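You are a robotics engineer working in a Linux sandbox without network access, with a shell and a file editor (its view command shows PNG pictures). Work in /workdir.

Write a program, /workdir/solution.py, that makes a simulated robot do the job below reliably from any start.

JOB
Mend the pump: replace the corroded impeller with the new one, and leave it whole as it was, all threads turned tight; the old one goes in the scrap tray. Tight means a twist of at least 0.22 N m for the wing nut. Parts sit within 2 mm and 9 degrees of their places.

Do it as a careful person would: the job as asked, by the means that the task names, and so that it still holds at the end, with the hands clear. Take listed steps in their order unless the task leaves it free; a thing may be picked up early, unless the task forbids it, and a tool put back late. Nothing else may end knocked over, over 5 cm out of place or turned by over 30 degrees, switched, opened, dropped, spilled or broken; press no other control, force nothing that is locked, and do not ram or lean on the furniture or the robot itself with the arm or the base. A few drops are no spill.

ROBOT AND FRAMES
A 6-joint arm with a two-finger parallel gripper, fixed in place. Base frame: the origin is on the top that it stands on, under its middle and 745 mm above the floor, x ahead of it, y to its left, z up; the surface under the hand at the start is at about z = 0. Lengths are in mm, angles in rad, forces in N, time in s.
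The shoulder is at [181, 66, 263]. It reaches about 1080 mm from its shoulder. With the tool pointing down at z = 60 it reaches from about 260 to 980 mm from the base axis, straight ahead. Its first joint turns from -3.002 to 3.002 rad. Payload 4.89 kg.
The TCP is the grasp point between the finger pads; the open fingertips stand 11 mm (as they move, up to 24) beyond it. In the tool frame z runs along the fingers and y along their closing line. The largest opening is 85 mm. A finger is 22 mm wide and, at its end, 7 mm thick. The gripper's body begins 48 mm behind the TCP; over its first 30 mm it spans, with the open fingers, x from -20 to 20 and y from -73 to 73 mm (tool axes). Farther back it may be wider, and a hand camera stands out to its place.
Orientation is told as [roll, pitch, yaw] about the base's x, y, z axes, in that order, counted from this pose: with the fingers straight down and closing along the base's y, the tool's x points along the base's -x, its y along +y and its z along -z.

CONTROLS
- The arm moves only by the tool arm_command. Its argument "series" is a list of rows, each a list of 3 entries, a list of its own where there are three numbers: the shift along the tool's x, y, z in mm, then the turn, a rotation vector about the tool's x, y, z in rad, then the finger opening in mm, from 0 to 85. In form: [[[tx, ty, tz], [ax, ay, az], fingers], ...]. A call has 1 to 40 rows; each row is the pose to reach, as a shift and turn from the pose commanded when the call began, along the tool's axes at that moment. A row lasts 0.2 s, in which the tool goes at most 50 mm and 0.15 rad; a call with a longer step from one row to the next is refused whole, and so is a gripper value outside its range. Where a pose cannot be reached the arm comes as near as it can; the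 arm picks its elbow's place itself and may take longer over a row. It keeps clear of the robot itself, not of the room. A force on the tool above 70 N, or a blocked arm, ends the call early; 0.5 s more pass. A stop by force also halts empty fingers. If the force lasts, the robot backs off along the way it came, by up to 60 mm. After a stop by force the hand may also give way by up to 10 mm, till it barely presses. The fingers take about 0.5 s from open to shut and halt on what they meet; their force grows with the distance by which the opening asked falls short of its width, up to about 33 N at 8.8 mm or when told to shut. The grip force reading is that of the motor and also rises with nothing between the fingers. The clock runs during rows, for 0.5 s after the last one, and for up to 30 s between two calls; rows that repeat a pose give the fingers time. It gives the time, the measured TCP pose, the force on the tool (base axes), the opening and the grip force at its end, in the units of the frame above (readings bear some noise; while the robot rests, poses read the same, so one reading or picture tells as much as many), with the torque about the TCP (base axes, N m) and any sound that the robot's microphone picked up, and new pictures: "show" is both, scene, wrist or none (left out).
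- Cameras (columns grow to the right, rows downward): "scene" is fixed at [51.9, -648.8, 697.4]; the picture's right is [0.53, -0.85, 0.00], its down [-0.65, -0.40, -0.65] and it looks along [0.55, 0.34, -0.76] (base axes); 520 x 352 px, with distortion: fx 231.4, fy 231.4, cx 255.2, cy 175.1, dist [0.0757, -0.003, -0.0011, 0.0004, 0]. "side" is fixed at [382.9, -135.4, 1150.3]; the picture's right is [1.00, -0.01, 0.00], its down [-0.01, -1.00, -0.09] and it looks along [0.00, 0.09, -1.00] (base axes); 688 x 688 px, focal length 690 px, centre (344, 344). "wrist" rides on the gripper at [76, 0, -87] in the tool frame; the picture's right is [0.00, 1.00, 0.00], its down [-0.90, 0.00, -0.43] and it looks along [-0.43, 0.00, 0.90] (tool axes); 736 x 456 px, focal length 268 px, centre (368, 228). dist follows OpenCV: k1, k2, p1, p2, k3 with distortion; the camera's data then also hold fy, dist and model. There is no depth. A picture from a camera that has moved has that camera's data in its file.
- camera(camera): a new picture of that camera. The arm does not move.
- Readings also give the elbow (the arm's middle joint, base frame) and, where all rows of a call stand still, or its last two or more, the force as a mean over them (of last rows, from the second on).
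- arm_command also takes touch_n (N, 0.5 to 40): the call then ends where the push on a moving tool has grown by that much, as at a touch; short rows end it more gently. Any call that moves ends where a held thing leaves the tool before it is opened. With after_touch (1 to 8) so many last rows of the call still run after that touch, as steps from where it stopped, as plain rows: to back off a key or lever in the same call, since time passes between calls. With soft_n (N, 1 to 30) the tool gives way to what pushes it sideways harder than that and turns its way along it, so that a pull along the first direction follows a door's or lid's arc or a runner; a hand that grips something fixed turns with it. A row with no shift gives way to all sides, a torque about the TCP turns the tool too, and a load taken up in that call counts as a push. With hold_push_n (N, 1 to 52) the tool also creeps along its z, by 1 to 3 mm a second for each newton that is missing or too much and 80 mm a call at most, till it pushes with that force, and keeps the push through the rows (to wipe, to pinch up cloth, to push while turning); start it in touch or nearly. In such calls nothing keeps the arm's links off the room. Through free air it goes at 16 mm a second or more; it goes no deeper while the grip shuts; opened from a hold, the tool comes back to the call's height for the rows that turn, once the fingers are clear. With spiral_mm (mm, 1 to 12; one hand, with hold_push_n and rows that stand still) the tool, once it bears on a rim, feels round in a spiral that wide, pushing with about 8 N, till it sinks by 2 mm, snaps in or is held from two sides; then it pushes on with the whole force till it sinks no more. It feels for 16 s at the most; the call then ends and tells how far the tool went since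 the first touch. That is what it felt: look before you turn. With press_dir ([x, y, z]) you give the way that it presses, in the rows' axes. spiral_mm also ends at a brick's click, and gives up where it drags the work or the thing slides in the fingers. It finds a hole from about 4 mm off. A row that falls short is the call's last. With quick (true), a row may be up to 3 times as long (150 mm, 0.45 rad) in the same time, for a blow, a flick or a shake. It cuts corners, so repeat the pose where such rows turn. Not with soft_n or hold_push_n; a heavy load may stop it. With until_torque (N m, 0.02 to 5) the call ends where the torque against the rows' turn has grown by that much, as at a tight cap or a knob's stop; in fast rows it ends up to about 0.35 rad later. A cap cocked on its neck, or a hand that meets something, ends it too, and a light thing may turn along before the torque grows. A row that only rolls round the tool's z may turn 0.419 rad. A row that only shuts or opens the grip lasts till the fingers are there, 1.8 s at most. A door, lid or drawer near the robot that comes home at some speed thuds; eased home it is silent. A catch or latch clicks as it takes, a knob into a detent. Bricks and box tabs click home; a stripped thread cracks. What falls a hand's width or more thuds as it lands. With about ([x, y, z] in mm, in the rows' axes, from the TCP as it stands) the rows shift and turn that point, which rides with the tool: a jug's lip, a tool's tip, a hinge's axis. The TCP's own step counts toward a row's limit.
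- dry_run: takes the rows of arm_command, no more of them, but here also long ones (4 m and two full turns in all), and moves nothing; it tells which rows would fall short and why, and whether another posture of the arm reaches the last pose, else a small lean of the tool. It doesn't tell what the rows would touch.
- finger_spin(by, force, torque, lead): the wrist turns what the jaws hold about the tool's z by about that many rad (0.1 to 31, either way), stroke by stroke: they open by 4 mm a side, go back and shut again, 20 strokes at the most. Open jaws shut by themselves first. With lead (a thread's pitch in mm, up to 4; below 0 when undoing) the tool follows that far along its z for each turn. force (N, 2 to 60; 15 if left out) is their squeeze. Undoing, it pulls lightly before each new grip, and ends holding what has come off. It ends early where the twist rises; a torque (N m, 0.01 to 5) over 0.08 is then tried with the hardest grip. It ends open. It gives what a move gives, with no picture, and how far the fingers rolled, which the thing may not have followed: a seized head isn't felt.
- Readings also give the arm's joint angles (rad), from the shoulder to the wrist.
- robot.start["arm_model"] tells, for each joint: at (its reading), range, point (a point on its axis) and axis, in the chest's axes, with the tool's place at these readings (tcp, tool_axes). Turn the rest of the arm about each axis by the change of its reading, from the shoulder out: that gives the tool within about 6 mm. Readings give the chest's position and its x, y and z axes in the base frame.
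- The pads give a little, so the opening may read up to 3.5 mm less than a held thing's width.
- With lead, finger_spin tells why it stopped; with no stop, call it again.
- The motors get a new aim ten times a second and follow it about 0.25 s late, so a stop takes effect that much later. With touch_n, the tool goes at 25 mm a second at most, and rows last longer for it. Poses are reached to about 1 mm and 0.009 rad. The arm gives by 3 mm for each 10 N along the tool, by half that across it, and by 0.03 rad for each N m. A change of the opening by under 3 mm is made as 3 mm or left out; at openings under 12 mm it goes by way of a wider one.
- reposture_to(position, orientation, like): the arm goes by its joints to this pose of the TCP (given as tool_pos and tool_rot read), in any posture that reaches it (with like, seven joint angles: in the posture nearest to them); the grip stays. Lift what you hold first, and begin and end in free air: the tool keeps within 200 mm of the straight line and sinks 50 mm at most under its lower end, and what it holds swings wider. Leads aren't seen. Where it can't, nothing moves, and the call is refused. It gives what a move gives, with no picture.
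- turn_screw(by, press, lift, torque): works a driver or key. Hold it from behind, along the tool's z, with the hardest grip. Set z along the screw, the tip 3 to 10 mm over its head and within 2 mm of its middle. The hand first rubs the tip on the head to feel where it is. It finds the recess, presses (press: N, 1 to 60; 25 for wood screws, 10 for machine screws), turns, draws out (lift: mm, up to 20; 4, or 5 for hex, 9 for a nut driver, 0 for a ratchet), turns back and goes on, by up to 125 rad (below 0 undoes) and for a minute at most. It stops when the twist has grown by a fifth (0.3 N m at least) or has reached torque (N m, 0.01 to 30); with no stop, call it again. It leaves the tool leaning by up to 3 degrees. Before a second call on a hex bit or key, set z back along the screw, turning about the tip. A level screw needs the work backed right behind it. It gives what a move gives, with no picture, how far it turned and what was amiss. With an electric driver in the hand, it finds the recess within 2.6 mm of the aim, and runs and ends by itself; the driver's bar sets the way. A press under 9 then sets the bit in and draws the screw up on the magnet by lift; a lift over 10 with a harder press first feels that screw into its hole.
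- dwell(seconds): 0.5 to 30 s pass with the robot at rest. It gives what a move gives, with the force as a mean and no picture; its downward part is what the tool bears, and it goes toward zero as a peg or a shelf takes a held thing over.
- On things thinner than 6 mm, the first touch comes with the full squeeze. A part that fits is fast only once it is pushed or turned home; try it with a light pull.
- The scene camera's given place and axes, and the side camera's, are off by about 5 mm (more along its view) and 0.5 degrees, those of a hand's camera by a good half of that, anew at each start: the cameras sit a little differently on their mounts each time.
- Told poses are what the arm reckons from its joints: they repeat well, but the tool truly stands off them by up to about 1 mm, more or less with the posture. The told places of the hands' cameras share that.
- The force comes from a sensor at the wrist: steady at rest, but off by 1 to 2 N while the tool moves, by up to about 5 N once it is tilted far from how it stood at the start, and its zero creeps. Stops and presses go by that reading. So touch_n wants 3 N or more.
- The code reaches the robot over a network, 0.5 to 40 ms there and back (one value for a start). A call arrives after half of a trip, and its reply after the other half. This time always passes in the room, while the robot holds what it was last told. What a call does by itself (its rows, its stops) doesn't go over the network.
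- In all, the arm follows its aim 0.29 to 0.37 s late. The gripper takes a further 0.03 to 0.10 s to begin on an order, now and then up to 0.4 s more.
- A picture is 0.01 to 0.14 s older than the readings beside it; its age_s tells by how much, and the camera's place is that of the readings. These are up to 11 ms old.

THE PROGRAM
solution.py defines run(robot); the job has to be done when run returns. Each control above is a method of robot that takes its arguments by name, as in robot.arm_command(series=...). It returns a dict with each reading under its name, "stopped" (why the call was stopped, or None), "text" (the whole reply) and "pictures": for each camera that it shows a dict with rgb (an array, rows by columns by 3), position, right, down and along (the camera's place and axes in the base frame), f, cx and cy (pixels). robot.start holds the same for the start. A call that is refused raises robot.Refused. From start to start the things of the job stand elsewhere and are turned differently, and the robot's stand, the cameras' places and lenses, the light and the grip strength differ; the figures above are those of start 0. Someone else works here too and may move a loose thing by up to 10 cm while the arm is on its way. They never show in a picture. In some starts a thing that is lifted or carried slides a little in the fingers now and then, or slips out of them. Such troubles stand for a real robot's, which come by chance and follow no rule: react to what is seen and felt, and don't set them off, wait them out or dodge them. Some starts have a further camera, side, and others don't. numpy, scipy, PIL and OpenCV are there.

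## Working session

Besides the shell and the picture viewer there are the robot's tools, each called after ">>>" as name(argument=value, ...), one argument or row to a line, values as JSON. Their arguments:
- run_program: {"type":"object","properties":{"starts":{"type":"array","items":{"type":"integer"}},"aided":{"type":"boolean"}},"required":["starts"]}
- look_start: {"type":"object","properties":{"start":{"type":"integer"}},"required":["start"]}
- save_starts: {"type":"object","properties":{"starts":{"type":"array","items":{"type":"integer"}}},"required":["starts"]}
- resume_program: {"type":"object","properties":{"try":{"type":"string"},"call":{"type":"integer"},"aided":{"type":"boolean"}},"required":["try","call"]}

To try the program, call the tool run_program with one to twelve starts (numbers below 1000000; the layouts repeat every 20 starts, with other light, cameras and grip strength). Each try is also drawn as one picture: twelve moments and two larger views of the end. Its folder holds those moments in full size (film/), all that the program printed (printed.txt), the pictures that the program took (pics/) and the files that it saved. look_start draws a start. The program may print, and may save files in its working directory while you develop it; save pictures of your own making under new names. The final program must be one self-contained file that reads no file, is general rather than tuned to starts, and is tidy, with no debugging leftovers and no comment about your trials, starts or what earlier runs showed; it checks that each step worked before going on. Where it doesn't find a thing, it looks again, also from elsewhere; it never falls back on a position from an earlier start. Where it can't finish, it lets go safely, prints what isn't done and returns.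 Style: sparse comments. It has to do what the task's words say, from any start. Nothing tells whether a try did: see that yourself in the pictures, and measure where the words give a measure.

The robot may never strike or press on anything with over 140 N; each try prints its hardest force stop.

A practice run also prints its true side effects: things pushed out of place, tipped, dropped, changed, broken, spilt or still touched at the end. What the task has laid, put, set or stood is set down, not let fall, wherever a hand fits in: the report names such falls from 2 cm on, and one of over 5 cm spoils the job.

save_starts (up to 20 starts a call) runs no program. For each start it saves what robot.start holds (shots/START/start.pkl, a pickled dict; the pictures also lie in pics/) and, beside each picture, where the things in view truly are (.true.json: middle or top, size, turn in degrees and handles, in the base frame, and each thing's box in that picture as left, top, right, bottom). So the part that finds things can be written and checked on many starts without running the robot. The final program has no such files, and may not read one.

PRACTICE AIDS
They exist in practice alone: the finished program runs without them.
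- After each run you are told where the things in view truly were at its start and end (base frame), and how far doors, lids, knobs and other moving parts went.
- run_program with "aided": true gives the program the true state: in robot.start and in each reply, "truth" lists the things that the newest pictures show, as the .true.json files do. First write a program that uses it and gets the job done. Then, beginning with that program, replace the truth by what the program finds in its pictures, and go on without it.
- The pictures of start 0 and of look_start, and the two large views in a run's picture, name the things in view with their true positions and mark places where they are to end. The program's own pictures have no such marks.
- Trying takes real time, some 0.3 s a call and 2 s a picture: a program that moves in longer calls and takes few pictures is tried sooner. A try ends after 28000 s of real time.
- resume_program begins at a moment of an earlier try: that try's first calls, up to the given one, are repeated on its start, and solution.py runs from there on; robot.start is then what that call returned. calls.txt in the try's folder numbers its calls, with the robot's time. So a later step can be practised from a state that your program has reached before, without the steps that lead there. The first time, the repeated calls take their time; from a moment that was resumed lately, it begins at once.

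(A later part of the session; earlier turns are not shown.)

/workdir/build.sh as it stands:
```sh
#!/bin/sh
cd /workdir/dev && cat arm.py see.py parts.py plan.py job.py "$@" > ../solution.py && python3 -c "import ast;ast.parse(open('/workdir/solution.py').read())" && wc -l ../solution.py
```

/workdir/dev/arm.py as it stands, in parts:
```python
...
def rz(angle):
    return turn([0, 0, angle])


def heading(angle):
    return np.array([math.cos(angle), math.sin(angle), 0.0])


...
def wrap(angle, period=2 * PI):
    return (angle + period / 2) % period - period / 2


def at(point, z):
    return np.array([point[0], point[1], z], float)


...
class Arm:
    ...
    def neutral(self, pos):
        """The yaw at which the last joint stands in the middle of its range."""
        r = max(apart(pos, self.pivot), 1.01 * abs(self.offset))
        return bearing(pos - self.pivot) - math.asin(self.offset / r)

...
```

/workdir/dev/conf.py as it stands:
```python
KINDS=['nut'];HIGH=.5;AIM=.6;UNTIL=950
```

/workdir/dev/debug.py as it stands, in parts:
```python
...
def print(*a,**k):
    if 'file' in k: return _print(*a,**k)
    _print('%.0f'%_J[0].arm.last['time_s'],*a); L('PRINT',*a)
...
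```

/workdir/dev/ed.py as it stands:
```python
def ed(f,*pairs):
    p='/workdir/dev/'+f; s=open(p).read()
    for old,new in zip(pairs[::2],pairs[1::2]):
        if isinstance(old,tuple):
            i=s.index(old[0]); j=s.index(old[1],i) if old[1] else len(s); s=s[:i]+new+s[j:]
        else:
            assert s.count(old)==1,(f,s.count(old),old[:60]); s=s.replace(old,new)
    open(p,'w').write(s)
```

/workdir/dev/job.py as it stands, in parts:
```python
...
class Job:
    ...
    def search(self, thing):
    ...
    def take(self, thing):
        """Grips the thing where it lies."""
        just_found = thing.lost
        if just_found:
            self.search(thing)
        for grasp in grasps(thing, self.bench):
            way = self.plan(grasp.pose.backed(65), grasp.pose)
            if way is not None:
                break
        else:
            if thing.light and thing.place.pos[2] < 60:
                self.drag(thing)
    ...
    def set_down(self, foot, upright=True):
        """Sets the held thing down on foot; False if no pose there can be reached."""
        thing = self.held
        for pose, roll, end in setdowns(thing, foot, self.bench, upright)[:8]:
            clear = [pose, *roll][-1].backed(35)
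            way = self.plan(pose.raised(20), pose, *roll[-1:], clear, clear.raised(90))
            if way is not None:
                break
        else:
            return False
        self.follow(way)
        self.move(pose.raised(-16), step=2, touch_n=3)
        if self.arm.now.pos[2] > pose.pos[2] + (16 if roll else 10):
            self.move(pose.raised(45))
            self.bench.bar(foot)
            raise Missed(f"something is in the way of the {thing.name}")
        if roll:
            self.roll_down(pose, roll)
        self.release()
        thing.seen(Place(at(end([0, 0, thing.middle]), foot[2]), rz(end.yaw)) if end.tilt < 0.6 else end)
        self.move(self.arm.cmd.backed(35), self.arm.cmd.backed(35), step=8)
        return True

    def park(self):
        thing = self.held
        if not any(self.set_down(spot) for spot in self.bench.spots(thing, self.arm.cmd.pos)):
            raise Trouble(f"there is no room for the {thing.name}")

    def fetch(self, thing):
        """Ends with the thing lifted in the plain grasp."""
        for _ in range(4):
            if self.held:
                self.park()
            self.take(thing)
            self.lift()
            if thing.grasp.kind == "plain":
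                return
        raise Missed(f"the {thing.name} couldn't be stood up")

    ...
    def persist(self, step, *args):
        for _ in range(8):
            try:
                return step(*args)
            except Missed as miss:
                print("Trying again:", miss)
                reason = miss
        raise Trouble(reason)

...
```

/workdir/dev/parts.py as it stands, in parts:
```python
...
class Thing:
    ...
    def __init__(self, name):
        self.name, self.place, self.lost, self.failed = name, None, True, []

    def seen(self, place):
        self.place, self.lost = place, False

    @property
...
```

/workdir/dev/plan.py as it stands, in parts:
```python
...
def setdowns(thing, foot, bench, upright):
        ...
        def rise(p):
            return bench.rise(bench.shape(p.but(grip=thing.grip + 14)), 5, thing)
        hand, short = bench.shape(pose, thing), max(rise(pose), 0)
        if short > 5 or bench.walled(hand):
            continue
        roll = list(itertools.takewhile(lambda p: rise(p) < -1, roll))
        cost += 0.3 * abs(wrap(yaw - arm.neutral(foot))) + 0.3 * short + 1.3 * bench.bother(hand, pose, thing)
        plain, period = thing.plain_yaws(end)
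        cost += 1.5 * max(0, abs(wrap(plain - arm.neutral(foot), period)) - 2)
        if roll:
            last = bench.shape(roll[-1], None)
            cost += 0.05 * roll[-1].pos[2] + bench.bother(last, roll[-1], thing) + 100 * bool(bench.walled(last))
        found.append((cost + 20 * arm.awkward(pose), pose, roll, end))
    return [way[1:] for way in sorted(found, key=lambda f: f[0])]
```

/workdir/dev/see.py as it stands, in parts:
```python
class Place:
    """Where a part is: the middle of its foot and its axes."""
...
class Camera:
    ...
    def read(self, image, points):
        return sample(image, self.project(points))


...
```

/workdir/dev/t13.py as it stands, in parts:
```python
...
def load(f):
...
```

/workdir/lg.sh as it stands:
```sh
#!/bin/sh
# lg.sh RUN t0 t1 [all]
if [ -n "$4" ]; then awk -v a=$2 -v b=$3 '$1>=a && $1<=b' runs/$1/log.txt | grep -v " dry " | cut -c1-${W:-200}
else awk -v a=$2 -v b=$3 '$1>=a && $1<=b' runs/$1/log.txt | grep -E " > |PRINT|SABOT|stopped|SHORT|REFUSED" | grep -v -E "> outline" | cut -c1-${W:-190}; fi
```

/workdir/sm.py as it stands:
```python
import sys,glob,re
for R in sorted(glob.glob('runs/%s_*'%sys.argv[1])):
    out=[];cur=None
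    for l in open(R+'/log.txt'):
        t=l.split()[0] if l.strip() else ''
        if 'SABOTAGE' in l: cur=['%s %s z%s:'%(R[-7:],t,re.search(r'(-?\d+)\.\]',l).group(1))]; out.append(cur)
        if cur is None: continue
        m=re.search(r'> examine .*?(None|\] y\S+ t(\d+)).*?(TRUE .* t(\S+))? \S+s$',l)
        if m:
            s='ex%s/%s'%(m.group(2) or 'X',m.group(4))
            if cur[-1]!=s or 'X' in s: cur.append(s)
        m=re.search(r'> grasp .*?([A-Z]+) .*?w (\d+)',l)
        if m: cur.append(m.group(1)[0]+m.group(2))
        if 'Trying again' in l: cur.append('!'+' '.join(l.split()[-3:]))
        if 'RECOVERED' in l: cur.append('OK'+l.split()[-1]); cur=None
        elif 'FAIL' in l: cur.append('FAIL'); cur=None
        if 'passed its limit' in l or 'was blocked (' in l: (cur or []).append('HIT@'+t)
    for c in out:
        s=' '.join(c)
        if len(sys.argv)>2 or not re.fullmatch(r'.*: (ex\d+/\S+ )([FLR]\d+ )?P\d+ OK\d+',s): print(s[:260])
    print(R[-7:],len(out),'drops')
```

```bash
cd /workdir; W=200 ./lg.sh 032_start15 490 700 all | grep -v -E "> match|look_|candid|spots" | cut -c1-185 | head -80
```

```text
 491.2 #163 park/set_down 6  [441.5, -640.5, 61.3] [-0.0, 0.0, -1.21] w 48.0 F [-0.2, 0.3, -0.5] Tz -0.01    
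 493.1 #165 fetch/take 25  [440.8, -641.0, 88.9] [0.0, 0.0, 0.99] w 44.9 F [0.04, 0.46, -0.24] Tz -0.01    d046_take
 499.3 #165   > refit second wing nut [448.3, -629.0, 7.7] y128.1 t90 TRUE [443.0, -638.0, 7.0] y-33.0 t90 0.0s
 499.3 #166 fetch/take 9 {'touch_n': 5} [441.1, -641.1, 52.4] [0.01, 0.0, 1.01] w 44.9 F [0.4, 0.0, 0.1] Tz 0.0    d047_take
 501.9 #167 fetch/take 6 {'touch_n': 5} [441.0, -641.2, 27.6] [0.01, 0.0, 1.01] w 44.9 F [-0.2, 0.7, 0.2] Tz 0.0    d048_take
 503.9 #167   > grasp second wing nut FIRM low w 33 yaw 1.01 lean [0. 0. 0.]
 503.9 #168 take/close_on 10 {'touch_n': 3} [441.1, -641.4, 21.6] [0.0, 0.0, 1.01] w 44.9 F [-0.3, 0.3, 1.0] Tz 0.01 stopped in row 9: the force on the tool changed by as much as was as
 506.3 #169 take/close_on 2  [440.5, -639.9, 23.6] [-0.0, 0.0, 1.01] w 44.9 F [0.1, 0.5, 0.2] Tz -0.02    
 507.4 #170 take/close_on 3  [440.6, -640.2, 24.6] [-0.0, -0.0, 1.01] w 14.0 F [0.15, -0.08, 1.65] Tz -0.01    
 509.6 #170   > hold second wing nut in hand [-13.5  -0.6  16.9] 0.0s
 509.6 #171 fetch/lift 8 {'touch_n': 12} [440.2, -640.5, 48.8] [-0.0, -0.0, 1.01] w 14.0 F [0.2, 0.7, -0.6] Tz -0.03    
 512.0 #172 fetch/lift 3  [440.1, -640.5, 48.8] [-0.0, -0.0, 1.01] w 14.0 F [0.1, 0.43, -0.55] Tz -0.02    
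 513.3 #173 fetch/lift 3  [440.2, -640.5, 57.4] [-0.0, -0.0, 1.01] w 14.0 F [0.3, 0.5, -0.9] Tz 0.0    
 514.6 #175 park/set_down 25  [442.4, -635.4, 44.2] [0.0, 0.0, -1.21] w 14.0 F [-0.1, 0.5, 0.2] Tz 0.0    
 521.0 #176 park/set_down 18 {'touch_n': 3} [442.7, -635.4, 24.5] [0.0, 0.0, -1.21] w 14.0 F [0.5, 0.2, 1.2] Tz -0.01 stopped in row 12: the force on the tool changed by as much as was 
 524.0 #177 set_down/release 3  [442.7, -635.4, 24.5] [0.0, 0.0, -1.21] w 31.6 F [0.52, 0.49, 0.53] Tz -0.02    
 525.5 #178 park/set_down 6  [442.4, -635.4, 59.8] [0.0, 0.0, -1.21] w 31.6 F [0.2, 0.8, -0.3] Tz -0.01    
 527.5 #180 fetch/take 6  [441.2, -635.8, 89.0] [0.0, 0.0, -1.22] w 45.6 F [0.02, 0.85, -0.31] Tz 0.0    d049_take
 529.6 #180   > refit second wing nut None TRUE [454.0, -684.0, 7.0] y-153.0 t90 0.0s
 529.6 #181 fetch/take 3  [441.2, -635.8, 89.1] [0.0, -0.0, -1.22] w 45.6 F [0.04, 0.89, -0.28] Tz 0.0    
 531.0 #182 fetch/take 1  [441.1, -635.6, 128.4] [0.0, -0.0, -1.22] w 45.6 F [-0.1, 0.4, -0.5] Tz -0.03    
 532.0 #182 PRINT Trying again: the second wing nut wasn't where it had been seen
 562.5 #194   > examine second wing nut [448.3, -674.4, 7.5] y43.9 t88 TRUE [454.0, -684.0, 7.0] y-153.0 t90 7.9s
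 562.5 #196 fetch/take 17  [454.0, -687.0, 89.2] [0.0, -0.0, -1.1] w 46.4 F [0.3, 0.37, -0.23] Tz 0.0    d056_take
 575.0 #196   > refit second wing nut [448.0, -674.5, 7.5] y44.6 t88 TRUE [454.0, -684.0, 7.0] y-153.0 t90 0.0s
 575.0 #197 fetch/take 9 {'touch_n': 5} [454.5, -686.7, 53.2] [0.0, -0.0, -1.09] w 46.4 F [0.4, 0.3, 0.4] Tz -0.02    d057_take
 577.6 #198 fetch/take 6 {'touch_n': 5} [454.4, -686.7, 27.9] [0.0, -0.0, -1.09] w 46.4 F [0.1, 0.6, 0.1] Tz 0.01    d058_take
 579.6 #198   > grasp second wing nut FIRM low w 33 yaw -1.09 lean [0. 0. 0.]
 579.6 #199 take/close_on 10 {'touch_n': 3} [454.8, -687.0, 21.3] [0.0, -0.0, -1.09] w 46.4 F [0.4, 0.8, 0.9] Tz -0.01 stopped in row 10: the force on the tool changed by as much as was
 582.3 #200 take/close_on 2  [453.7, -686.5, 23.5] [-0.01, 0.0, -1.08] w 46.4 F [0.1, 0.8, -0.1] Tz -0.01    
 583.4 #201 take/close_on 3  [453.7, -686.5, 23.4] [-0.01, 0.0, -1.08] w 33.5 F [0.23, 0.78, -0.04] Tz -0.02    
 584.9 #201   > hold second wing nut in hand [13.2  0.  16. ] 0.0s
 584.9 #202 fetch/lift 3  [453.8, -686.5, 31.6] [-0.01, 0.0, -1.08] w 33.5 F [0.6, 0.7, -0.2] Tz -0.01    
 586.3 #204 park/set_down 22  [458.4, -681.1, 45.9] [0.0, -0.78, -2.0] w 33.5 F [0.21, 1.05, 0.37] Tz -0.01    
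 592.1 #205 park/set_down 18 {'touch_n': 3} [458.3, -681.1, 25.9] [0.0, -0.78, -2.0] w 33.5 F [0.6, 0.7, 0.7] Tz -0.02 stopped in row 13: the force on the tool changed by as much as was
 595.2 #206 set_down/release 3  [458.3, -681.1, 25.9] [0.0, -0.78, -2.0] w 51.6 F [0.32, 0.98, 0.36] Tz 0.03    
 596.7 #207 park/set_down 6  [468.7, -658.6, 50.6] [0.0, -0.78, -2.0] w 51.6 F [0.5, 0.6, 0.0] Tz -0.02    
 598.6 #209 fetch/take 18  [451.4, -705.1, 95.0] [-0.0, 0.17, -1.78] w 46.4 F [0.24, 0.48, -0.2] Tz -0.01    d059_take
 603.6 #209   > refit second wing nut [454.9, -696.2, 5.1] y-27.6 t43 TRUE [451.0, -701.0, 6.0] y145.0 t115 0.0s
 603.6 #210 fetch/take 3  [451.4, -705.1, 95.0] [-0.0, 0.17, -1.78] w 46.4 F [0.19, 0.28, -0.33] Tz -0.02    
 605.0 #211 fetch/take 1  [450.2, -711.6, 134.1] [-0.0, 0.17, -1.78] w 46.4 F [0.7, 0.6, 0.2] Tz 0.0    
 606.0 #211 PRINT Trying again: the second wing nut wasn't where it had been seen
 606.0 #213 fetch/take 9  [440.7, -715.1, 95.4] [-0.0, 0.17, -2.14] w 46.4 F [0.3, 0.4, 0.4] Tz -0.02    d060_take
 609.1 #213   > refit second wing nut [455.3, -696.6, 5.1] y-28.4 t43 TRUE [451.0, -701.0, 6.0] y145.0 t115 0.0s
 609.1 #214 fetch/take 10 {'touch_n': 5} [444.2, -709.1, 55.5] [-0.0, 0.17, -2.14] w 46.4 F [0.2, 0.1, 0.6] Tz -0.01    d061_take
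 611.9 #215 fetch/take 7 {'touch_n': 5} [446.4, -705.9, 31.1] [-0.0, 0.17, -2.14] w 46.4 F [0.0, 0.5, 0.3] Tz -0.02    d062_take
 614.1 #215   > grasp second wing nut FIRM  w 33 yaw -2.15 lean [ 0.15 -0.09  0.  ]
 614.1 #216 take/close_on 2  [446.8, -704.9, 31.2] [-0.0, 0.17, -2.15] w 46.4 F [0.1, 0.2, 0.2] Tz -0.01    
 615.2 #217 take/close_on 3  [446.9, -704.9, 31.2] [-0.0, 0.17, -2.15] w 22.0 F [0.21, 0.05, 0.27] Tz -0.01    
 616.8 #217   > hold second wing nut in hand [ 6.9  2.6 27.7] 0.0s
 616.8 #218 fetch/lift 8 {'touch_n': 12} [445.3, -708.2, 55.2] [-0.0, 0.17, -2.15] w 22.0 F [0.9, 0.3, -0.5] Tz 0.0    
 619.1 #219 fetch/lift 3  [445.4, -708.2, 55.2] [-0.0, 0.17, -2.15] w 22.0 F [0.78, 0.36, -0.45] Tz -0.01    
 620.4 #220 fetch/lift 4  [443.9, -709.5, 72.4] [-0.0, 0.17, -2.15] w 22.0 F [0.2, 0.5, -0.2] Tz -0.01    
 621.9 #222 park/set_down 14  [452.7, -701.8, 50.9] [0.0, 0.17, -1.23] w 22.0 F [0.0, 1.0, 0.8] Tz 0.01    
 626.0 #223 park/set_down 18 {'touch_n': 3} [452.4, -702.0, 31.4] [0.0, 0.17, -1.23] w 22.0 F [-0.1, 0.4, 0.6] Tz -0.01 stopped in row 12: the force on the tool changed by as much as wa
 629.0 #224 set_down/release 3  [452.4, -702.0, 31.4] [0.0, 0.17, -1.23] w 40.4 F [-0.31, 0.62, 0.33] Tz -0.01    
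 630.5 #225 park/set_down 6  [454.5, -707.4, 66.3] [0.0, 0.17, -1.23] w 40.4 F [-0.7, 0.7, 0.1] Tz -0.03    
 632.4 #227 fetch/take 6  [456.3, -713.3, 94.6] [0.0, 0.18, -1.22] w 46.4 F [-0.1, 0.77, -0.26] Tz -0.01    d063_take
 634.5 #227   > refit second wing nut [444.3, -689.8, 5.1] y15.2 t43 TRUE [445.0, -697.0, 7.0] y-168.0 t90 0.0s
 634.5 #228 fetch/take 11 {'touch_n': 5} [445.0, -706.7, 54.9] [-0.0, 0.18, -1.39] w 46.4 F [-0.1, 0.6, 0.4] Tz -0.02    d064_take
 637.5 #229 fetch/take 7 {'touch_n': 5} [444.1, -702.3, 30.2] [-0.0, 0.18, -1.39] w 46.4 F [0.0, 0.5, 0.1] Tz 0.01    d065_take
 639.7 #229   > grasp second wing nut FIRM  w 33 yaw -1.39 lean [0.17 0.03 0.  ]
 639.7 #230 take/close_on 2  [444.1, -702.2, 30.5] [-0.0, 0.18, -1.39] w 46.4 F [0.0, 0.1, 0.3] Tz -0.01    
 640.8 #231 take/close_on 3  [444.1, -702.0, 30.4] [0.0, 0.18, -1.39] w 22.4 F [0.06, 0.35, 0.39] Tz -0.01    
 642.4 #231   > hold second wing nut in hand [ 7.4  2.4 27. ] 0.0s
 642.4 #232 fetch/lift 8 {'touch_n': 12} [445.0, -705.0, 55.3] [0.0, 0.18, -1.39] w 22.4 F [-0.2, 0.4, -0.7] Tz 0.0    
 644.7 #233 fetch/lift 3  [445.0, -705.1, 55.3] [0.0, 0.18, -1.39] w 22.4 F [-0.18, 0.36, -0.68] Tz 0.0    
 646.0 #234 fetch/lift 4  [445.4, -707.1, 72.3] [0.0, 0.18, -1.39] w 22.4 F [-0.3, 0.2, -0.6] Tz -0.04    
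 647.5 #236 park/set_down 7  [452.4, -701.9, 49.9] [0.0, 0.17, -1.23] w 22.4 F [0.1, 0.1, 0.3] Tz -0.01    
 650.3 #237 park/set_down 18 {'touch_n': 3} [452.5, -702.1, 30.4] [0.0, 0.17, -1.23] w 22.4 F [0.3, 0.3, 0.6] Tz 0.02 stopped in row 12: the force on the tool changed by as much as was 
 653.2 #238 set_down/release 3  [452.5, -702.1, 30.4] [0.0, 0.17, -1.23] w 40.8 F [0.02, 0.04, 0.3] Tz 0.01    
 654.8 #239 park/set_down 6  [454.1, -707.4, 65.3] [0.0, 0.17, -1.23] w 40.8 F [0.5, 0.2, -0.9] Tz 0.0    
 656.7 #241 fetch/take 6  [456.9, -712.4, 94.7] [0.0, 0.17, -1.23] w 46.0 F [0.01, 0.61, -0.28] Tz 0.0    d066_take
 658.9 #241   > refit second wing nut [444.7, -687.3, 5.1] y11.6 t43 TRUE [445.0, -694.0, 7.0] y-170.0 t90 0.1s
 658.9 #242 fetch/take 11 {'touch_n': 5} [444.6, -704.0, 55.4] [0.0, 0.17, -1.45] w 46.0 F [0.1, 0.1, -0.1] Tz 0.01    d067_take
 662.0 #243 fetch/take 7 {'touch_n': 5} [444.0, -699.8, 30.3] [0.0, 0.17, -1.45] w 46.0 F [0.3, 0.3, -0.1] Tz 0.0    d068_take
 664.1 #243   > grasp second wing nut FIRM  w 33 yaw -1.45 lean [0.17 0.02 0.  ]
 664.1 #244 take/close_on 2  [444.0, -699.8, 30.5] [0.0, 0.17, -1.45] w 46.0 F [0.1, 0.1, -0.2] Tz -0.01    
 665.3 #245 take/close_on 3  [444.0, -699.8, 30.4] [0.0, 0.17, -1.45] w 14.0 F [0.25, 0.43, 0.0] Tz -0.01    
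 667.0 #245   > hold second wing nut in hand [ 7.7  2.2 27. ] 0.0s
```

```bash
cd /workdir/dev; cat > /tmp/x.py <<'EOF'
import sys; sys.path.insert(0,'/workdir/dev')
from ed import ed
ed('parts.py',
'''        self.name, self.place, self.lost, self.failed = name, None, True, []

    def seen(self, place):
        self.place, self.lost = place, False
''','''        self.name, self.place, self.lost, self.guessed, self.failed = name, None, True, False, []

    def seen(self, place, guessed=False):
        self.place, self.lost, self.guessed = place, False, guessed
''')
ed('job.py',
'''        just_found = thing.lost
''','''        just_found = thing.lost or thing.guessed
''',
'''        thing.seen(Place(at(end([0, 0, thing.middle]), foot[2]), rz(end.yaw)) if end.tilt < 0.6 else end)
''','''        stood = Place(at(end([0, 0, thing.middle]), foot[2]), rz(end.yaw))
        thing.seen(stood if end.tilt < 0.6 else end, guessed=thing.grasp.kind != "plain")
''',
'''        for _ in range(4):
            if self.held:
                self.park()
''','''        for _ in range(5):
            if self.held:
                self.park()
''',
'''        for _ in range(8):
            try:''','''        for _ in range(10):
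            try:''')
ed('plan.py',
'''        cost += 1.5 * max(0, abs(wrap(plain - arm.neutral(foot), period)) - 2)
''','''        cost += 1.5 * max(0, abs(wrap(plain - arm.neutral(foot), period)) - 2)
        cost += 1.5 * abs(end.axes[:, 2] @ heading(arm.neutral(foot))) * (end.tilt > thing.righting)
''')
EOF
python3 /tmp/x.py; echo "KINDS=['new','old'];HIGH=.5;AIM=.4;UNTIL=900" > conf.py; cd ..; ./build.sh debug.py loop.py conf.py
```

```text
2105 ../solution.py
```

>>> run_program(
  starts=[0,2,4,8,10,11,13,14,15,17,18,19],
  aided=true,
)

```text
start 0: the program ran to its end; ended at 567 s after 223 calls; force stops 0; side effects: tp impeller on the floor; picture: runs/035_start0/film.png
truly, at the start (base frame, mm): new impeller middle [560.0, -93.0, 13.0], turned 31.0 degrees; pump cover middle [387.0, -179.0, 176.0], turned -45.0 degrees; wing nut middle [349.0, -120.0, 171.0], turned -45.0 degrees; wing nut middle [445.0, -216.0, 171.0], turned -45.0 degrees; corroded impeller middle [397.0, -168.0, 165.0], turned -45.0 degrees; scrap tray inside top [643.0, -202.0, 4.0], turned 142.0 degrees
truly, at the end (base frame, mm): new impeller middle [1458.0, -2330.0, -708.0], turned 15.0 degrees; pump cover middle [387.0, -179.0, 176.0], turned -45.0 degrees; wing nut middle [349.0, -120.0, 171.0], turned -45.0 degrees; wing nut middle [445.0, -216.0, 171.0], turned -45.0 degrees; corroded impeller middle [397.0, -168.0, 165.0], turned -45.0 degrees; scrap tray inside top [643.0, -202.0, 4.0], turned 142.0 degrees; scrap tray middle [643.0, -202.0, 14.0], turned 142.0 degrees
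551 FAIL new 2 the new impeller wasn't found
551 END new 2

start 2: the program ran to its end; ended at 1343 s after 488 calls; force stops 0; side effects: tp worn was dropped, not set down; picture: runs/035_start2/film.png
truly, at the start (base frame, mm): new impeller middle [618.0, -286.0, 13.0], turned 178.0 degrees; pump cover middle [351.0, -356.0, 176.0], turned -45.0 degrees; wing nut middle [314.0, -297.0, 171.0], turned -45.0 degrees; wing nut middle [410.0, -393.0, 171.0], turned -45.0 degrees; corroded impeller middle [362.0, -345.0, 165.0], turned -45.0 degrees; scrap tray inside top [665.0, -502.0, 4.0], turned -45.0 degrees
truly, at the end (base frame, mm): new impeller middle [618.0, -286.0, 13.0], turned 178.0 degrees; pump cover middle [312.0, -584.0, 26.0], turned -78.0 degrees; wing nut middle [531.0, -170.0, 11.0], turned -26.0 degrees; wing nut middle [474.0, -557.0, 11.0], turned -64.0 degrees; corroded impeller middle [134.0, -377.0, 13.0], turned -81.0 degrees; scrap tray inside top [665.0, -502.0, 4.0], turned -45.0 degrees
962 Trying again: the corroded impeller wasn't where it had been seen
1013 Trying again: the corroded impeller wasn't where it had been seen
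1058 Trying again: the corroded impeller wasn't where it had been seen
1100 Trying again: the corroded impeller wasn't where it had been seen
1147 Trying again: the corroded impeller wasn't where it had been seen
1196 Trying again: the corroded impeller wasn't where it had been seen
1320 END old 8

start 4: the program ran to its end; ended at 923 s after 295 calls; force stops 0; side effects: tp worn on the floor; tp worn was dropped, not set down; picture: runs/035_start4/film.png
truly, at the start (base frame, mm): new impeller middle [473.0, -306.0, 13.0], turned -54.0 degrees; pump cover middle [281.0, -285.0, 176.0], turned -45.0 degrees; wing nut middle [243.0, -226.0, 171.0], turned -45.0 degrees; wing nut middle [339.0, -322.0, 171.0], turned -45.0 degrees; corroded impeller middle [291.0, -274.0, 165.0], turned -45.0 degrees; scrap tray inside top [594.0, -431.0, 4.0], turned -45.0 degrees
truly, at the end (base frame, mm): new impeller middle [473.0, -306.0, 13.0], turned -54.0 degrees; pump cover middle [599.0, -234.0, 26.0], turned -35.0 degrees; wing nut middle [484.0, -130.0, 11.0], turned -35.0 degrees; wing nut middle [404.0, -487.0, 11.0], turned -68.0 degrees; corroded impeller middle [1534.0, -924.0, -708.0], turned -53.0 degrees; scrap tray inside top [594.0, -431.0, 4.0], turned -45.0 degrees; scrap tray middle [594.0, -431.0, 14.0], turned -45.0 degrees; bearing grease tin middle [944.0, -371.0, 55.0], turned -56.0 degrees
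904 FAIL old 1 the corroded impeller wasn't found
904 END old 1

start 8: the program ran to its end; ended at 1241 s after 395 calls; force stops 0; side effects: tp worn on the floor; tp worn was dropped, not set down; picture: runs/035_start8/film.png
truly, at the start (base frame, mm): new impeller middle [353.0, -374.0, 13.0], turned -135.0 degrees; pump cover middle [245.0, -250.0, 176.0], turned -45.0 degrees; wing nut middle [208.0, -191.0, 171.0], turned -45.0 degrees; wing nut middle [304.0, -287.0, 171.0], turned -45.0 degrees; corroded impeller middle [256.0, -239.0, 165.0], turned -45.0 degrees; scrap tray inside top [559.0, -396.0, 4.0], turned -45.0 degrees
truly, at the end (base frame, mm): new impeller middle [353.0, -374.0, 13.0], turned -135.0 degrees; pump cover middle [509.0, -72.0, 26.0], turned -24.0 degrees; wing nut middle [387.0, -520.0, 11.0], turned -71.0 degrees; wing nut middle [496.0, -216.0, 11.0], turned -42.0 degrees; corroded impeller middle [1467.0, -995.0, -712.0], turned 35.0 degrees; scrap tray inside top [559.0, -396.0, 4.0], turned -45.0 degrees; scrap tray middle [559.0, -396.0, 14.0], turned -45.0 degrees
582 Trying again: the corroded impeller lay out of the fingers' reach
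790 Trying again: the way was blocked
1219 FAIL old 1 the corroded impeller wasn't found
1219 END old 1

start 10: the program ran to its end; ended at 501 s after 1254 calls; force stops 0; side effects: none; picture: runs/035_start10/film.png
truly, at the start (base frame, mm): new impeller middle [408.0, -413.0, 13.0], turned -56.0 degrees; pump cover middle [281.0, -285.0, 176.0], turned -45.0 degrees; wing nut middle [243.0, -226.0, 171.0], turned -45.0 degrees; wing nut middle [339.0, -322.0, 171.0], turned -45.0 degrees; corroded impeller middle [291.0, -274.0, 165.0], turned -45.0 degrees; scrap tray inside top [566.0, -359.0, 4.0], turned 90.0 degrees
truly, at the end (base frame, mm): new impeller middle [149.0, -229.0, 13.0], turned 130.0 degrees; pump cover middle [281.0, -285.0, 176.0], turned -45.0 degrees; wing nut middle [243.0, -226.0, 171.0], turned -45.0 degrees; wing nut middle [339.0, -322.0, 171.0], turned -45.0 degrees; corroded impeller middle [291.0, -274.0, 165.0], turned -45.0 degrees; scrap tray inside top [566.0, -359.0, 4.0], turned 90.0 degrees
192 FAIL new 2 there is no room for the new impeller
192 END new 2

start 11: the program ran to its end; ended at 954 s after 408 calls; force stops 0; side effects: tp impeller was dropped, not set down; picture: runs/035_start11/film.png
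truly, at the start (base frame, mm): new impeller middle [639.0, -296.0, 13.0], turned -65.0 degrees; pump cover middle [422.0, -285.0, 176.0], turned -45.0 degrees; wing nut middle [385.0, -226.0, 171.0], turned -45.0 degrees; wing nut middle [481.0, -323.0, 171.0], turned -45.0 degrees; corroded impeller middle [433.0, -274.0, 165.0], turned -45.0 degrees; scrap tray inside top [735.0, -431.0, 4.0], turned -45.0 degrees; pump leaflet middle [383.0, 162.0, 133.0], turned -52.0 degrees
truly, at the end (base frame, mm): new impeller middle [513.0, -502.0, 13.0], turned -58.0 degrees; pump cover middle [422.0, -285.0, 176.0], turned -45.0 degrees; wing nut middle [385.0, -226.0, 171.0], turned -45.0 degrees; wing nut middle [481.0, -323.0, 171.0], turned -45.0 degrees; corroded impeller middle [433.0, -274.0, 165.0], turned -45.0 degrees; scrap tray inside top [735.0, -431.0, 4.0], turned -45.0 degrees; scrap tray middle [735.0, -431.0, 14.0], turned -45.0 degrees
930 END new 10

start 13: the program ran to its end; ended at 906 s after 1743 calls; force stops 0; side effects: tp impeller was dropped, not set down; picture: runs/035_start13/film.png
truly, at the start (base frame, mm): new impeller middle [190.0, -701.0, 13.0], turned -157.0 degrees; pump cover middle [197.0, -500.0, 176.0], turned -90.0 degrees; wing nut middle [212.0, -432.0, 171.0], turned -90.0 degrees; wing nut middle [212.0, -568.0, 171.0], turned -90.0 degrees; corroded impeller middle [212.0, -500.0, 165.0], turned -90.0 degrees; scrap tray inside top [351.0, -610.0, 4.0], turned -95.0 degrees
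truly, at the end (base frame, mm): new impeller middle [-23.0, -572.0, 13.0], turned 163.0 degrees; pump cover middle [197.0, -500.0, 176.0], turned -90.0 degrees; wing nut middle [212.0, -432.0, 171.0], turned -90.0 degrees; wing nut middle [212.0, -568.0, 171.0], turned -90.0 degrees; corroded impeller middle [212.0, -500.0, 165.0], turned -90.0 degrees; scrap tray inside top [353.0, -610.0, 4.0], turned -94.0 degrees; scrap tray middle [353.0, -610.0, 14.0], turned -94.0 degrees
243 Trying again: the new impeller wasn't where it had been seen
711 Trying again: the new impeller slipped out
795 FAIL new 8 there is no room for the new impeller
795 END new 8

start 14: the program ran to its end; ended at 979 s after 340 calls; force stops 0; side effects: tp worn was dropped, not set down; picture: runs/035_start14/film.png
truly, at the start (base frame, mm): new impeller middle [447.0, -341.0, 13.0], turned -70.0 degrees; pump cover middle [316.0, -179.0, 176.0], turned -45.0 degrees; wing nut middle [279.0, -120.0, 171.0], turned -45.0 degrees; wing nut middle [375.0, -216.0, 171.0], turned -45.0 degrees; corroded impeller middle [327.0, -168.0, 165.0], turned -45.0 degrees; scrap tray inside top [629.0, -325.0, 4.0], turned -45.0 degrees
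truly, at the end (base frame, mm): new impeller middle [447.0, -341.0, 13.0], turned -70.0 degrees; pump cover middle [464.0, -515.0, 26.0], turned -62.0 degrees; wing nut middle [563.0, -4.0, 11.0], turned -16.0 degrees; wing nut middle [620.0, -140.0, 11.0], turned -70.0 degrees; corroded impeller middle [311.0, -410.0, 13.0], turned -132.0 degrees; scrap tray inside top [629.0, -325.0, 4.0], turned -45.0 degrees
148 Trying again: the first wing nut slipped out
452 Trying again: the corroded impeller slipped out
531 Trying again: the corroded impeller slipped out
958 END old 5

start 15: the program ran to its end; ended at 1063 s after 385 calls; force stops 0; side effects: tp worn was dropped, not set down; picture: runs/035_start15/film.png
truly, at the start (base frame, mm): new impeller middle [126.0, -619.0, 13.0], turned -114.0 degrees; pump cover middle [197.0, -500.0, 176.0], turned -90.0 degrees; wing nut middle [212.0, -432.0, 171.0], turned -90.0 degrees; wing nut middle [212.0, -568.0, 171.0], turned -90.0 degrees; corroded impeller middle [212.0, -500.0, 165.0], turned -90.0 degrees; scrap tray inside top [274.0, -667.0, 4.0], turned 7.0 degrees
truly, at the end (base frame, mm): new impeller middle [127.0, -620.0, 13.0], turned -114.0 degrees; pump cover middle [445.0, -693.0, 26.0], turned -69.0 degrees; wing nut middle [448.0, -544.0, 11.0], turned -66.0 degrees; wing nut middle [111.0, -764.0, 11.0], turned -96.0 degrees; corroded impeller middle [287.0, -280.0, 13.0], turned -88.0 degrees; scrap tray inside top [276.0, -665.0, 4.0], turned 7.0 degrees; pump leaflet middle [574.0, -96.0, 133.0], turned -94.0 degrees
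1040 END old 6

start 17: the program ran to its end; ended at 1039 s after 434 calls; force stops 0; side effects: tp impeller was dropped, not set down; picture: runs/035_start17/film.png
truly, at the start (base frame, mm): new impeller middle [553.0, -243.0, 13.0], turned 91.0 degrees; pump cover middle [281.0, -285.0, 176.0], turned -45.0 degrees; wing nut middle [243.0, -226.0, 171.0], turned -45.0 degrees; wing nut middle [339.0, -322.0, 171.0], turned -45.0 degrees; corroded impeller middle [291.0, -274.0, 165.0], turned -45.0 degrees; scrap tray inside top [594.0, -431.0, 4.0], turned -45.0 degrees
truly, at the end (base frame, mm): new impeller middle [531.0, -243.0, 13.0], turned 53.0 degrees; pump cover middle [281.0, -285.0, 176.0], turned -45.0 degrees; wing nut middle [243.0, -226.0, 171.0], turned -45.0 degrees; wing nut middle [339.0, -322.0, 171.0], turned -45.0 degrees; corroded impeller middle [291.0, -274.0, 165.0], turned -45.0 degrees; scrap tray inside top [593.0, -432.0, 4.0], turned -45.0 degrees; scrap tray middle [593.0, -432.0, 14.0], turned -45.0 degrees
1015 END new 9

start 18: the program ran to its end; ended at 2099 s after 1241 calls; force stops 1, the hardest at 70 N; side effects: tp worn on the floor; tp worn was dropped, not set down; picture: runs/035_start18/film.png
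truly, at the start (base frame, mm): new impeller middle [495.0, -326.0, 13.0], turned -173.0 degrees; pump cover middle [351.0, -214.0, 176.0], turned -45.0 degrees; wing nut middle [314.0, -156.0, 171.0], turned -45.0 degrees; wing nut middle [410.0, -252.0, 171.0], turned -45.0 degrees; corroded impeller middle [362.0, -204.0, 165.0], turned -45.0 degrees; scrap tray inside top [665.0, -361.0, 4.0], turned -45.0 degrees
truly, at the end (base frame, mm): new impeller middle [495.0, -326.0, 13.0], turned -173.0 degrees; pump cover middle [312.0, -451.0, 26.0], turned -71.0 degrees; wing nut middle [482.0, -471.0, 11.0], turned -60.0 degrees; wing nut middle [602.0, -176.0, 11.0], turned -31.0 degrees; corroded impeller middle [-766.0, -813.0, -708.0], turned -52.0 degrees; scrap tray inside top [665.0, -361.0, 4.0], turned -45.0 degrees; pump leaflet middle [393.0, 247.0, 133.0], turned -54.0 degrees
887 Trying again: the corroded impeller lay out of the fingers' reach
1487 Trying again: the corroded impeller wasn't where it had been seen
2084 FAIL old 1 the corroded impeller wasn't found
2084 END old 1

start 19: the program ran to its end; ended at 905 s after 312 calls; force stops 0; side effects: tp worn was dropped, not set down; picture: runs/035_start19/film.png
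truly, at the start (base frame, mm): new impeller middle [476.0, -365.0, 13.0], turned 24.0 degrees; pump cover middle [351.0, -214.0, 176.0], turned -45.0 degrees; wing nut middle [314.0, -156.0, 171.0], turned -45.0 degrees; wing nut middle [410.0, -252.0, 171.0], turned -45.0 degrees; corroded impeller middle [362.0, -204.0, 165.0], turned -45.0 degrees; scrap tray inside top [665.0, -361.0, 4.0], turned -45.0 degrees
truly, at the end (base frame, mm): new impeller middle [476.0, -365.0, 13.0], turned 24.0 degrees; pump cover middle [501.0, -539.0, 26.0], turned -60.0 degrees; wing nut middle [582.0, -48.0, 11.0], turned -20.0 degrees; wing nut middle [602.0, -179.0, 11.0], turned -32.0 degrees; corroded impeller middle [467.0, 176.0, 20.0], turned 6.0 degrees; scrap tray inside top [665.0, -361.0, 4.0], turned -45.0 degrees; scrap tray middle [665.0, -361.0, 14.0], turned -45.0 degrees
886 FAIL old 2 the corroded impeller wasn't found
886 END old 2
```

```bash
cd /workdir; python3 sm.py 035 all | cut -c1-170 | head -90
```

```text
_start0 116.2 z77: ex0/0 P24 OK50
_start0 180.0 z200: exX/137 exX/137 exX/137 exX/137 exX/137 exX/137 exX/137 exX/137 FAIL
_start0 2 drops
start10 57.2 z103: ex0/0 P24 OK52
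start10 129.1 z171: ex0/0 F24 FAIL
start10 2 drops
start11 57.8 z245: ex0/0 P24 OK52
start11 120.7 z213: ex0/0 P24 OK51
start11 183.3 z175: ex0/0 F24 ex0/0 P24 OK109
start11 310.4 z270: ex0/0 P24 OK51
start11 375.1 z194: ex0/0 P24 OK52
start11 445.7 z244: ex0/0 P24 OK51
start11 512.0 z271: ex138/137 F62 ex0/0 P24 OK128
start11 654.8 z246: ex0/0 P24 OK53
start11 726.4 z237: ex180/180 F62 ex0/0 P24 OK136
start11 872.8 z225: ex0/0 P24 OK50
start11 10 drops
start13 64.8 z94: ex0/0 F24 ex0/0 P24 OK114
start13 189.8 z201: ex0/0 !had been seen ex0/0 P24 OK100
start13 311.8 z151: ex0/0 P24 OK46
start13 375.0 z260: ex0/0 P24 OK50
start13 493.4 z148: ex0/0 P24 OK55
start13 562.4 z270: ex0/0 P24 OK55
start13 634.5 z270: ex178/180 F62 !impeller slipped out ex0/0 F24 FAIL
start13 7 drops
start14 382.1 z209: ex134/137 F62 !impeller slipped out ex179/180 F62 !impeller slipped out ex0/0 P24 OK199
start14 597.2 z88: ex180/180 F62 ex0/0 P24 OK136
start14 749.0 z220: ex0/0 P24 OK55
start14 823.4 z146: ex0/0 P24 OK55
start14 896.1 z220: ex0/0 P24 OK54
start14 5 drops
start15 338.8 z241: ex0/0 P24 OK53
start15 407.3 z84: ex30/29 F24 ex0/0 P24 OK120
start15 537.4 z99: ex30/31 F24 ex0/0 P24 OK120
start15 676.5 z224: ex0/0 P24 OK53
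start15 744.6 z233: ex0/0 P24 OK54
start15 809.6 z220: ex179/180 F62 ex136/137 F62 ex0/0 P24 OK222
start15 6 drops
start17 60.7 z115: ex0/0 F24 ex0/0 P24 OK111
start17 199.9 z109: ex0/0 P24 OK73
start17 283.0 z258: ex0/0 P24 OK52
start17 344.0 z175: ex21/19 F24 ex0/0 P24 OK119
start17 479.6 z249: ex0/0 P24 OK52
start17 542.7 z200: ex0/0 P24 OK53
start17 614.3 z270: ex136/137 F62 ex0/0 P24 OK131
start17 763.5 z142: ex0/0 F24 ex0/0 P24 OK112
start17 889.8 z268: ex0/0 F24 ex0/0 P24 OK120
start17 9 drops
start18 329.0 z208: exX/137 exX/137 exX/137 exX/137 exX/137 exX/137 exX/137 exX/137 exX/137 exX/137 exX/137 exX/137 exX/137 exX/137 exX/137 exX/137 exX/137 exX/137 ex151/
start18 1 drops
start19 322.1 z192: ex0/3 P24 OK50
start19 382.2 z196: exX/137 exX/137 exX/137 exX/137 exX/137 exX/137 exX/137 exX/137 exX/137 exX/137 exX/137 exX/137 exX/137 exX/137 exX/137 FAIL
start19 2 drops
_start2 335.9 z75: ex0/0 P24 OK52
_start2 398.3 z167: ex0/0 P24 OK52
_start2 466.0 z220: ex0/0 P24 OK58
_start2 538.8 z56: ex0/0 P24 OK53
_start2 605.3 z205: ex180/180 F62 ex0/0 P24 OK148
_start2 766.2 z133: ex0/0 P24 OK57
_start2 839.0 z231: ex0/0 P24 OK54
_start2 906.1 z189: ex0/0 !had been seen ex0/0 !had been seen ex0/0 !had been seen ex0/0 !had been seen ex0/0 !had been seen ex0/0 !had been seen ex0/0 F24 ex0/0 P24 OK40
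_start2 8 drops
_start4 329.7 z215: exX/137 exX/137 exX/137 exX/137 exX/137 exX/137 exX/137 exX/137 exX/137 exX/137 exX/137 exX/137 exX/137 exX/137 exX/137 exX/137 exX/137 exX/137 exX/13
_start4 1 drops
_start8 351.3 z225: exX/0 exX/0 exX/0 exX/0 exX/0 exX/0 exX/0 ex147/0 !the fingers' reach exX/0 exX/0 exX/0 exX/0 exX/0 exX/0 !way was blocked exX/0 exX/0 exX/0 exX/0 exX
_start8 1 drops
```

```bash
cd /workdir; for s in 0 4 8 18 19; do grep SABOT runs/035_start$s/log.txt | tail -1; python3 -c "
import pickle;c=pickle.load(open('runs/035_start$s/cal.pkl','rb'));print('   pump',c['c'].round())"; done; python3 - <<'EOF'
import glob,re
for f in sorted(glob.glob('/workdir/runs/0[123]*/log.txt')):
    L=open(f).read().split('\n')
    for i,l in enumerate(L):
        if 'left the tool' in l and not any('SABOT' in x for x in L[max(0,i-7):i]):
            h=[x for x in L[:i] if '> hold' in x]
            if not h: continue
            h=h[-1]
            if 'nut' in h: continue
            print(f[14:-8],l.split()[0],l.split()[2],re.search(r'\[.*?\]',l).group(0),'held since',h.split()[0],h.split('hold')[1][:12],re.search(r'row \d+',l).group(0),'of',l.split()[3])
EOF
```

```text
 180.0 #84 SABOTAGE new impeller at [ 454. -299.  200.] 10 25
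   pump [ 397. -168.    0.]
 329.7 #92 SABOTAGE corroded impeller at [ 379. -384.  215.] 7 25
   pump [ 292. -274.    0.]
 351.3 #96 SABOTAGE corroded impeller at [ 350. -290.  225.] 0 0
   pump [ 255. -239.    0.]
 329.0 #94 SABOTAGE corroded impeller at [ 311. -273.  208.] 0 0
   pump [ 363. -203.    0.]
 382.2 #120 SABOTAGE corroded impeller at [ 467. -201.  196.] 3 23
   pump [ 362. -203.    0.]
022_start17 319.8 scrap/lift [290.8, -273.6, 213.2] held since 319.8  corroded im row 5 of 5
022_start18 379.2 run/fit [682.1, -124.3, 116.6] held since 378.2  cover in ha row 4 of 25
022_start5 343.3 park/set_down [503.0, -289.0, 232.5] held since 341.6  cover in ha row 8 of 24
024_start5 328.4 scrap/lift [432.7, -346.0, 212.4] held since 328.4  corroded im row 5 of 5
024_start5 446.7 run/fit [675.2, -153.2, 333.7] held since 445.6  cover in ha row 10 of 24
024_start9 348.2 run/fit [424.8, -364.9, 215.0] held since 347.2  new impelle row 10 of 21
028_start13 593.3 run/fit [192.8, -669.3, 113.7] held since 592.2  new impelle row 5 of 16
028_start19 447.0 run/scrap [571.9, -322.3, 168.9] held since 445.4  corroded im row 16 of 27
029_start12 798.1 run/_loop [509.7, -487.5, 118.2] held since 797.0  cover in ha row 4 of 31
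029_start13 515.6 run/_loop [376.1, -487.2, 200.0] held since 514.5  cover in ha row 8 of 16
029_start14 820.6 run/_loop [498.5, -485.6, 117.6] held since 819.5  cover in ha row 4 of 22
029_start14 871.6 run/_loop [431.3, -360.1, 151.2] held since 870.5  cover in ha row 11 of 22
029_start14 1019.5 park/set_down [460.6, -385.9, 131.2] held since 1018.4  cover in ha row 5 of 15
035_start13 429.6 run/_loop [221.2, -572.8, 244.9] held since 428.3  new impelle row 12 of 18
035_start13 700.9 park/set_down [75.2, -639.0, 97.5] held since 698.4  new impelle row 24 of 40
035_start14 444.3 park/set_down [536.4, 143.5, 320.1] held since 442.8  corroded im row 27 of 40
035_start14 524.1 park/set_down [702.3, -128.6, 51.0] held since 508.9  corroded im row 30 of 30
035_start14 958.2 park/set_down [310.5, -408.2, 55.6] held since 956.9  corroded im row 11 of 11
```

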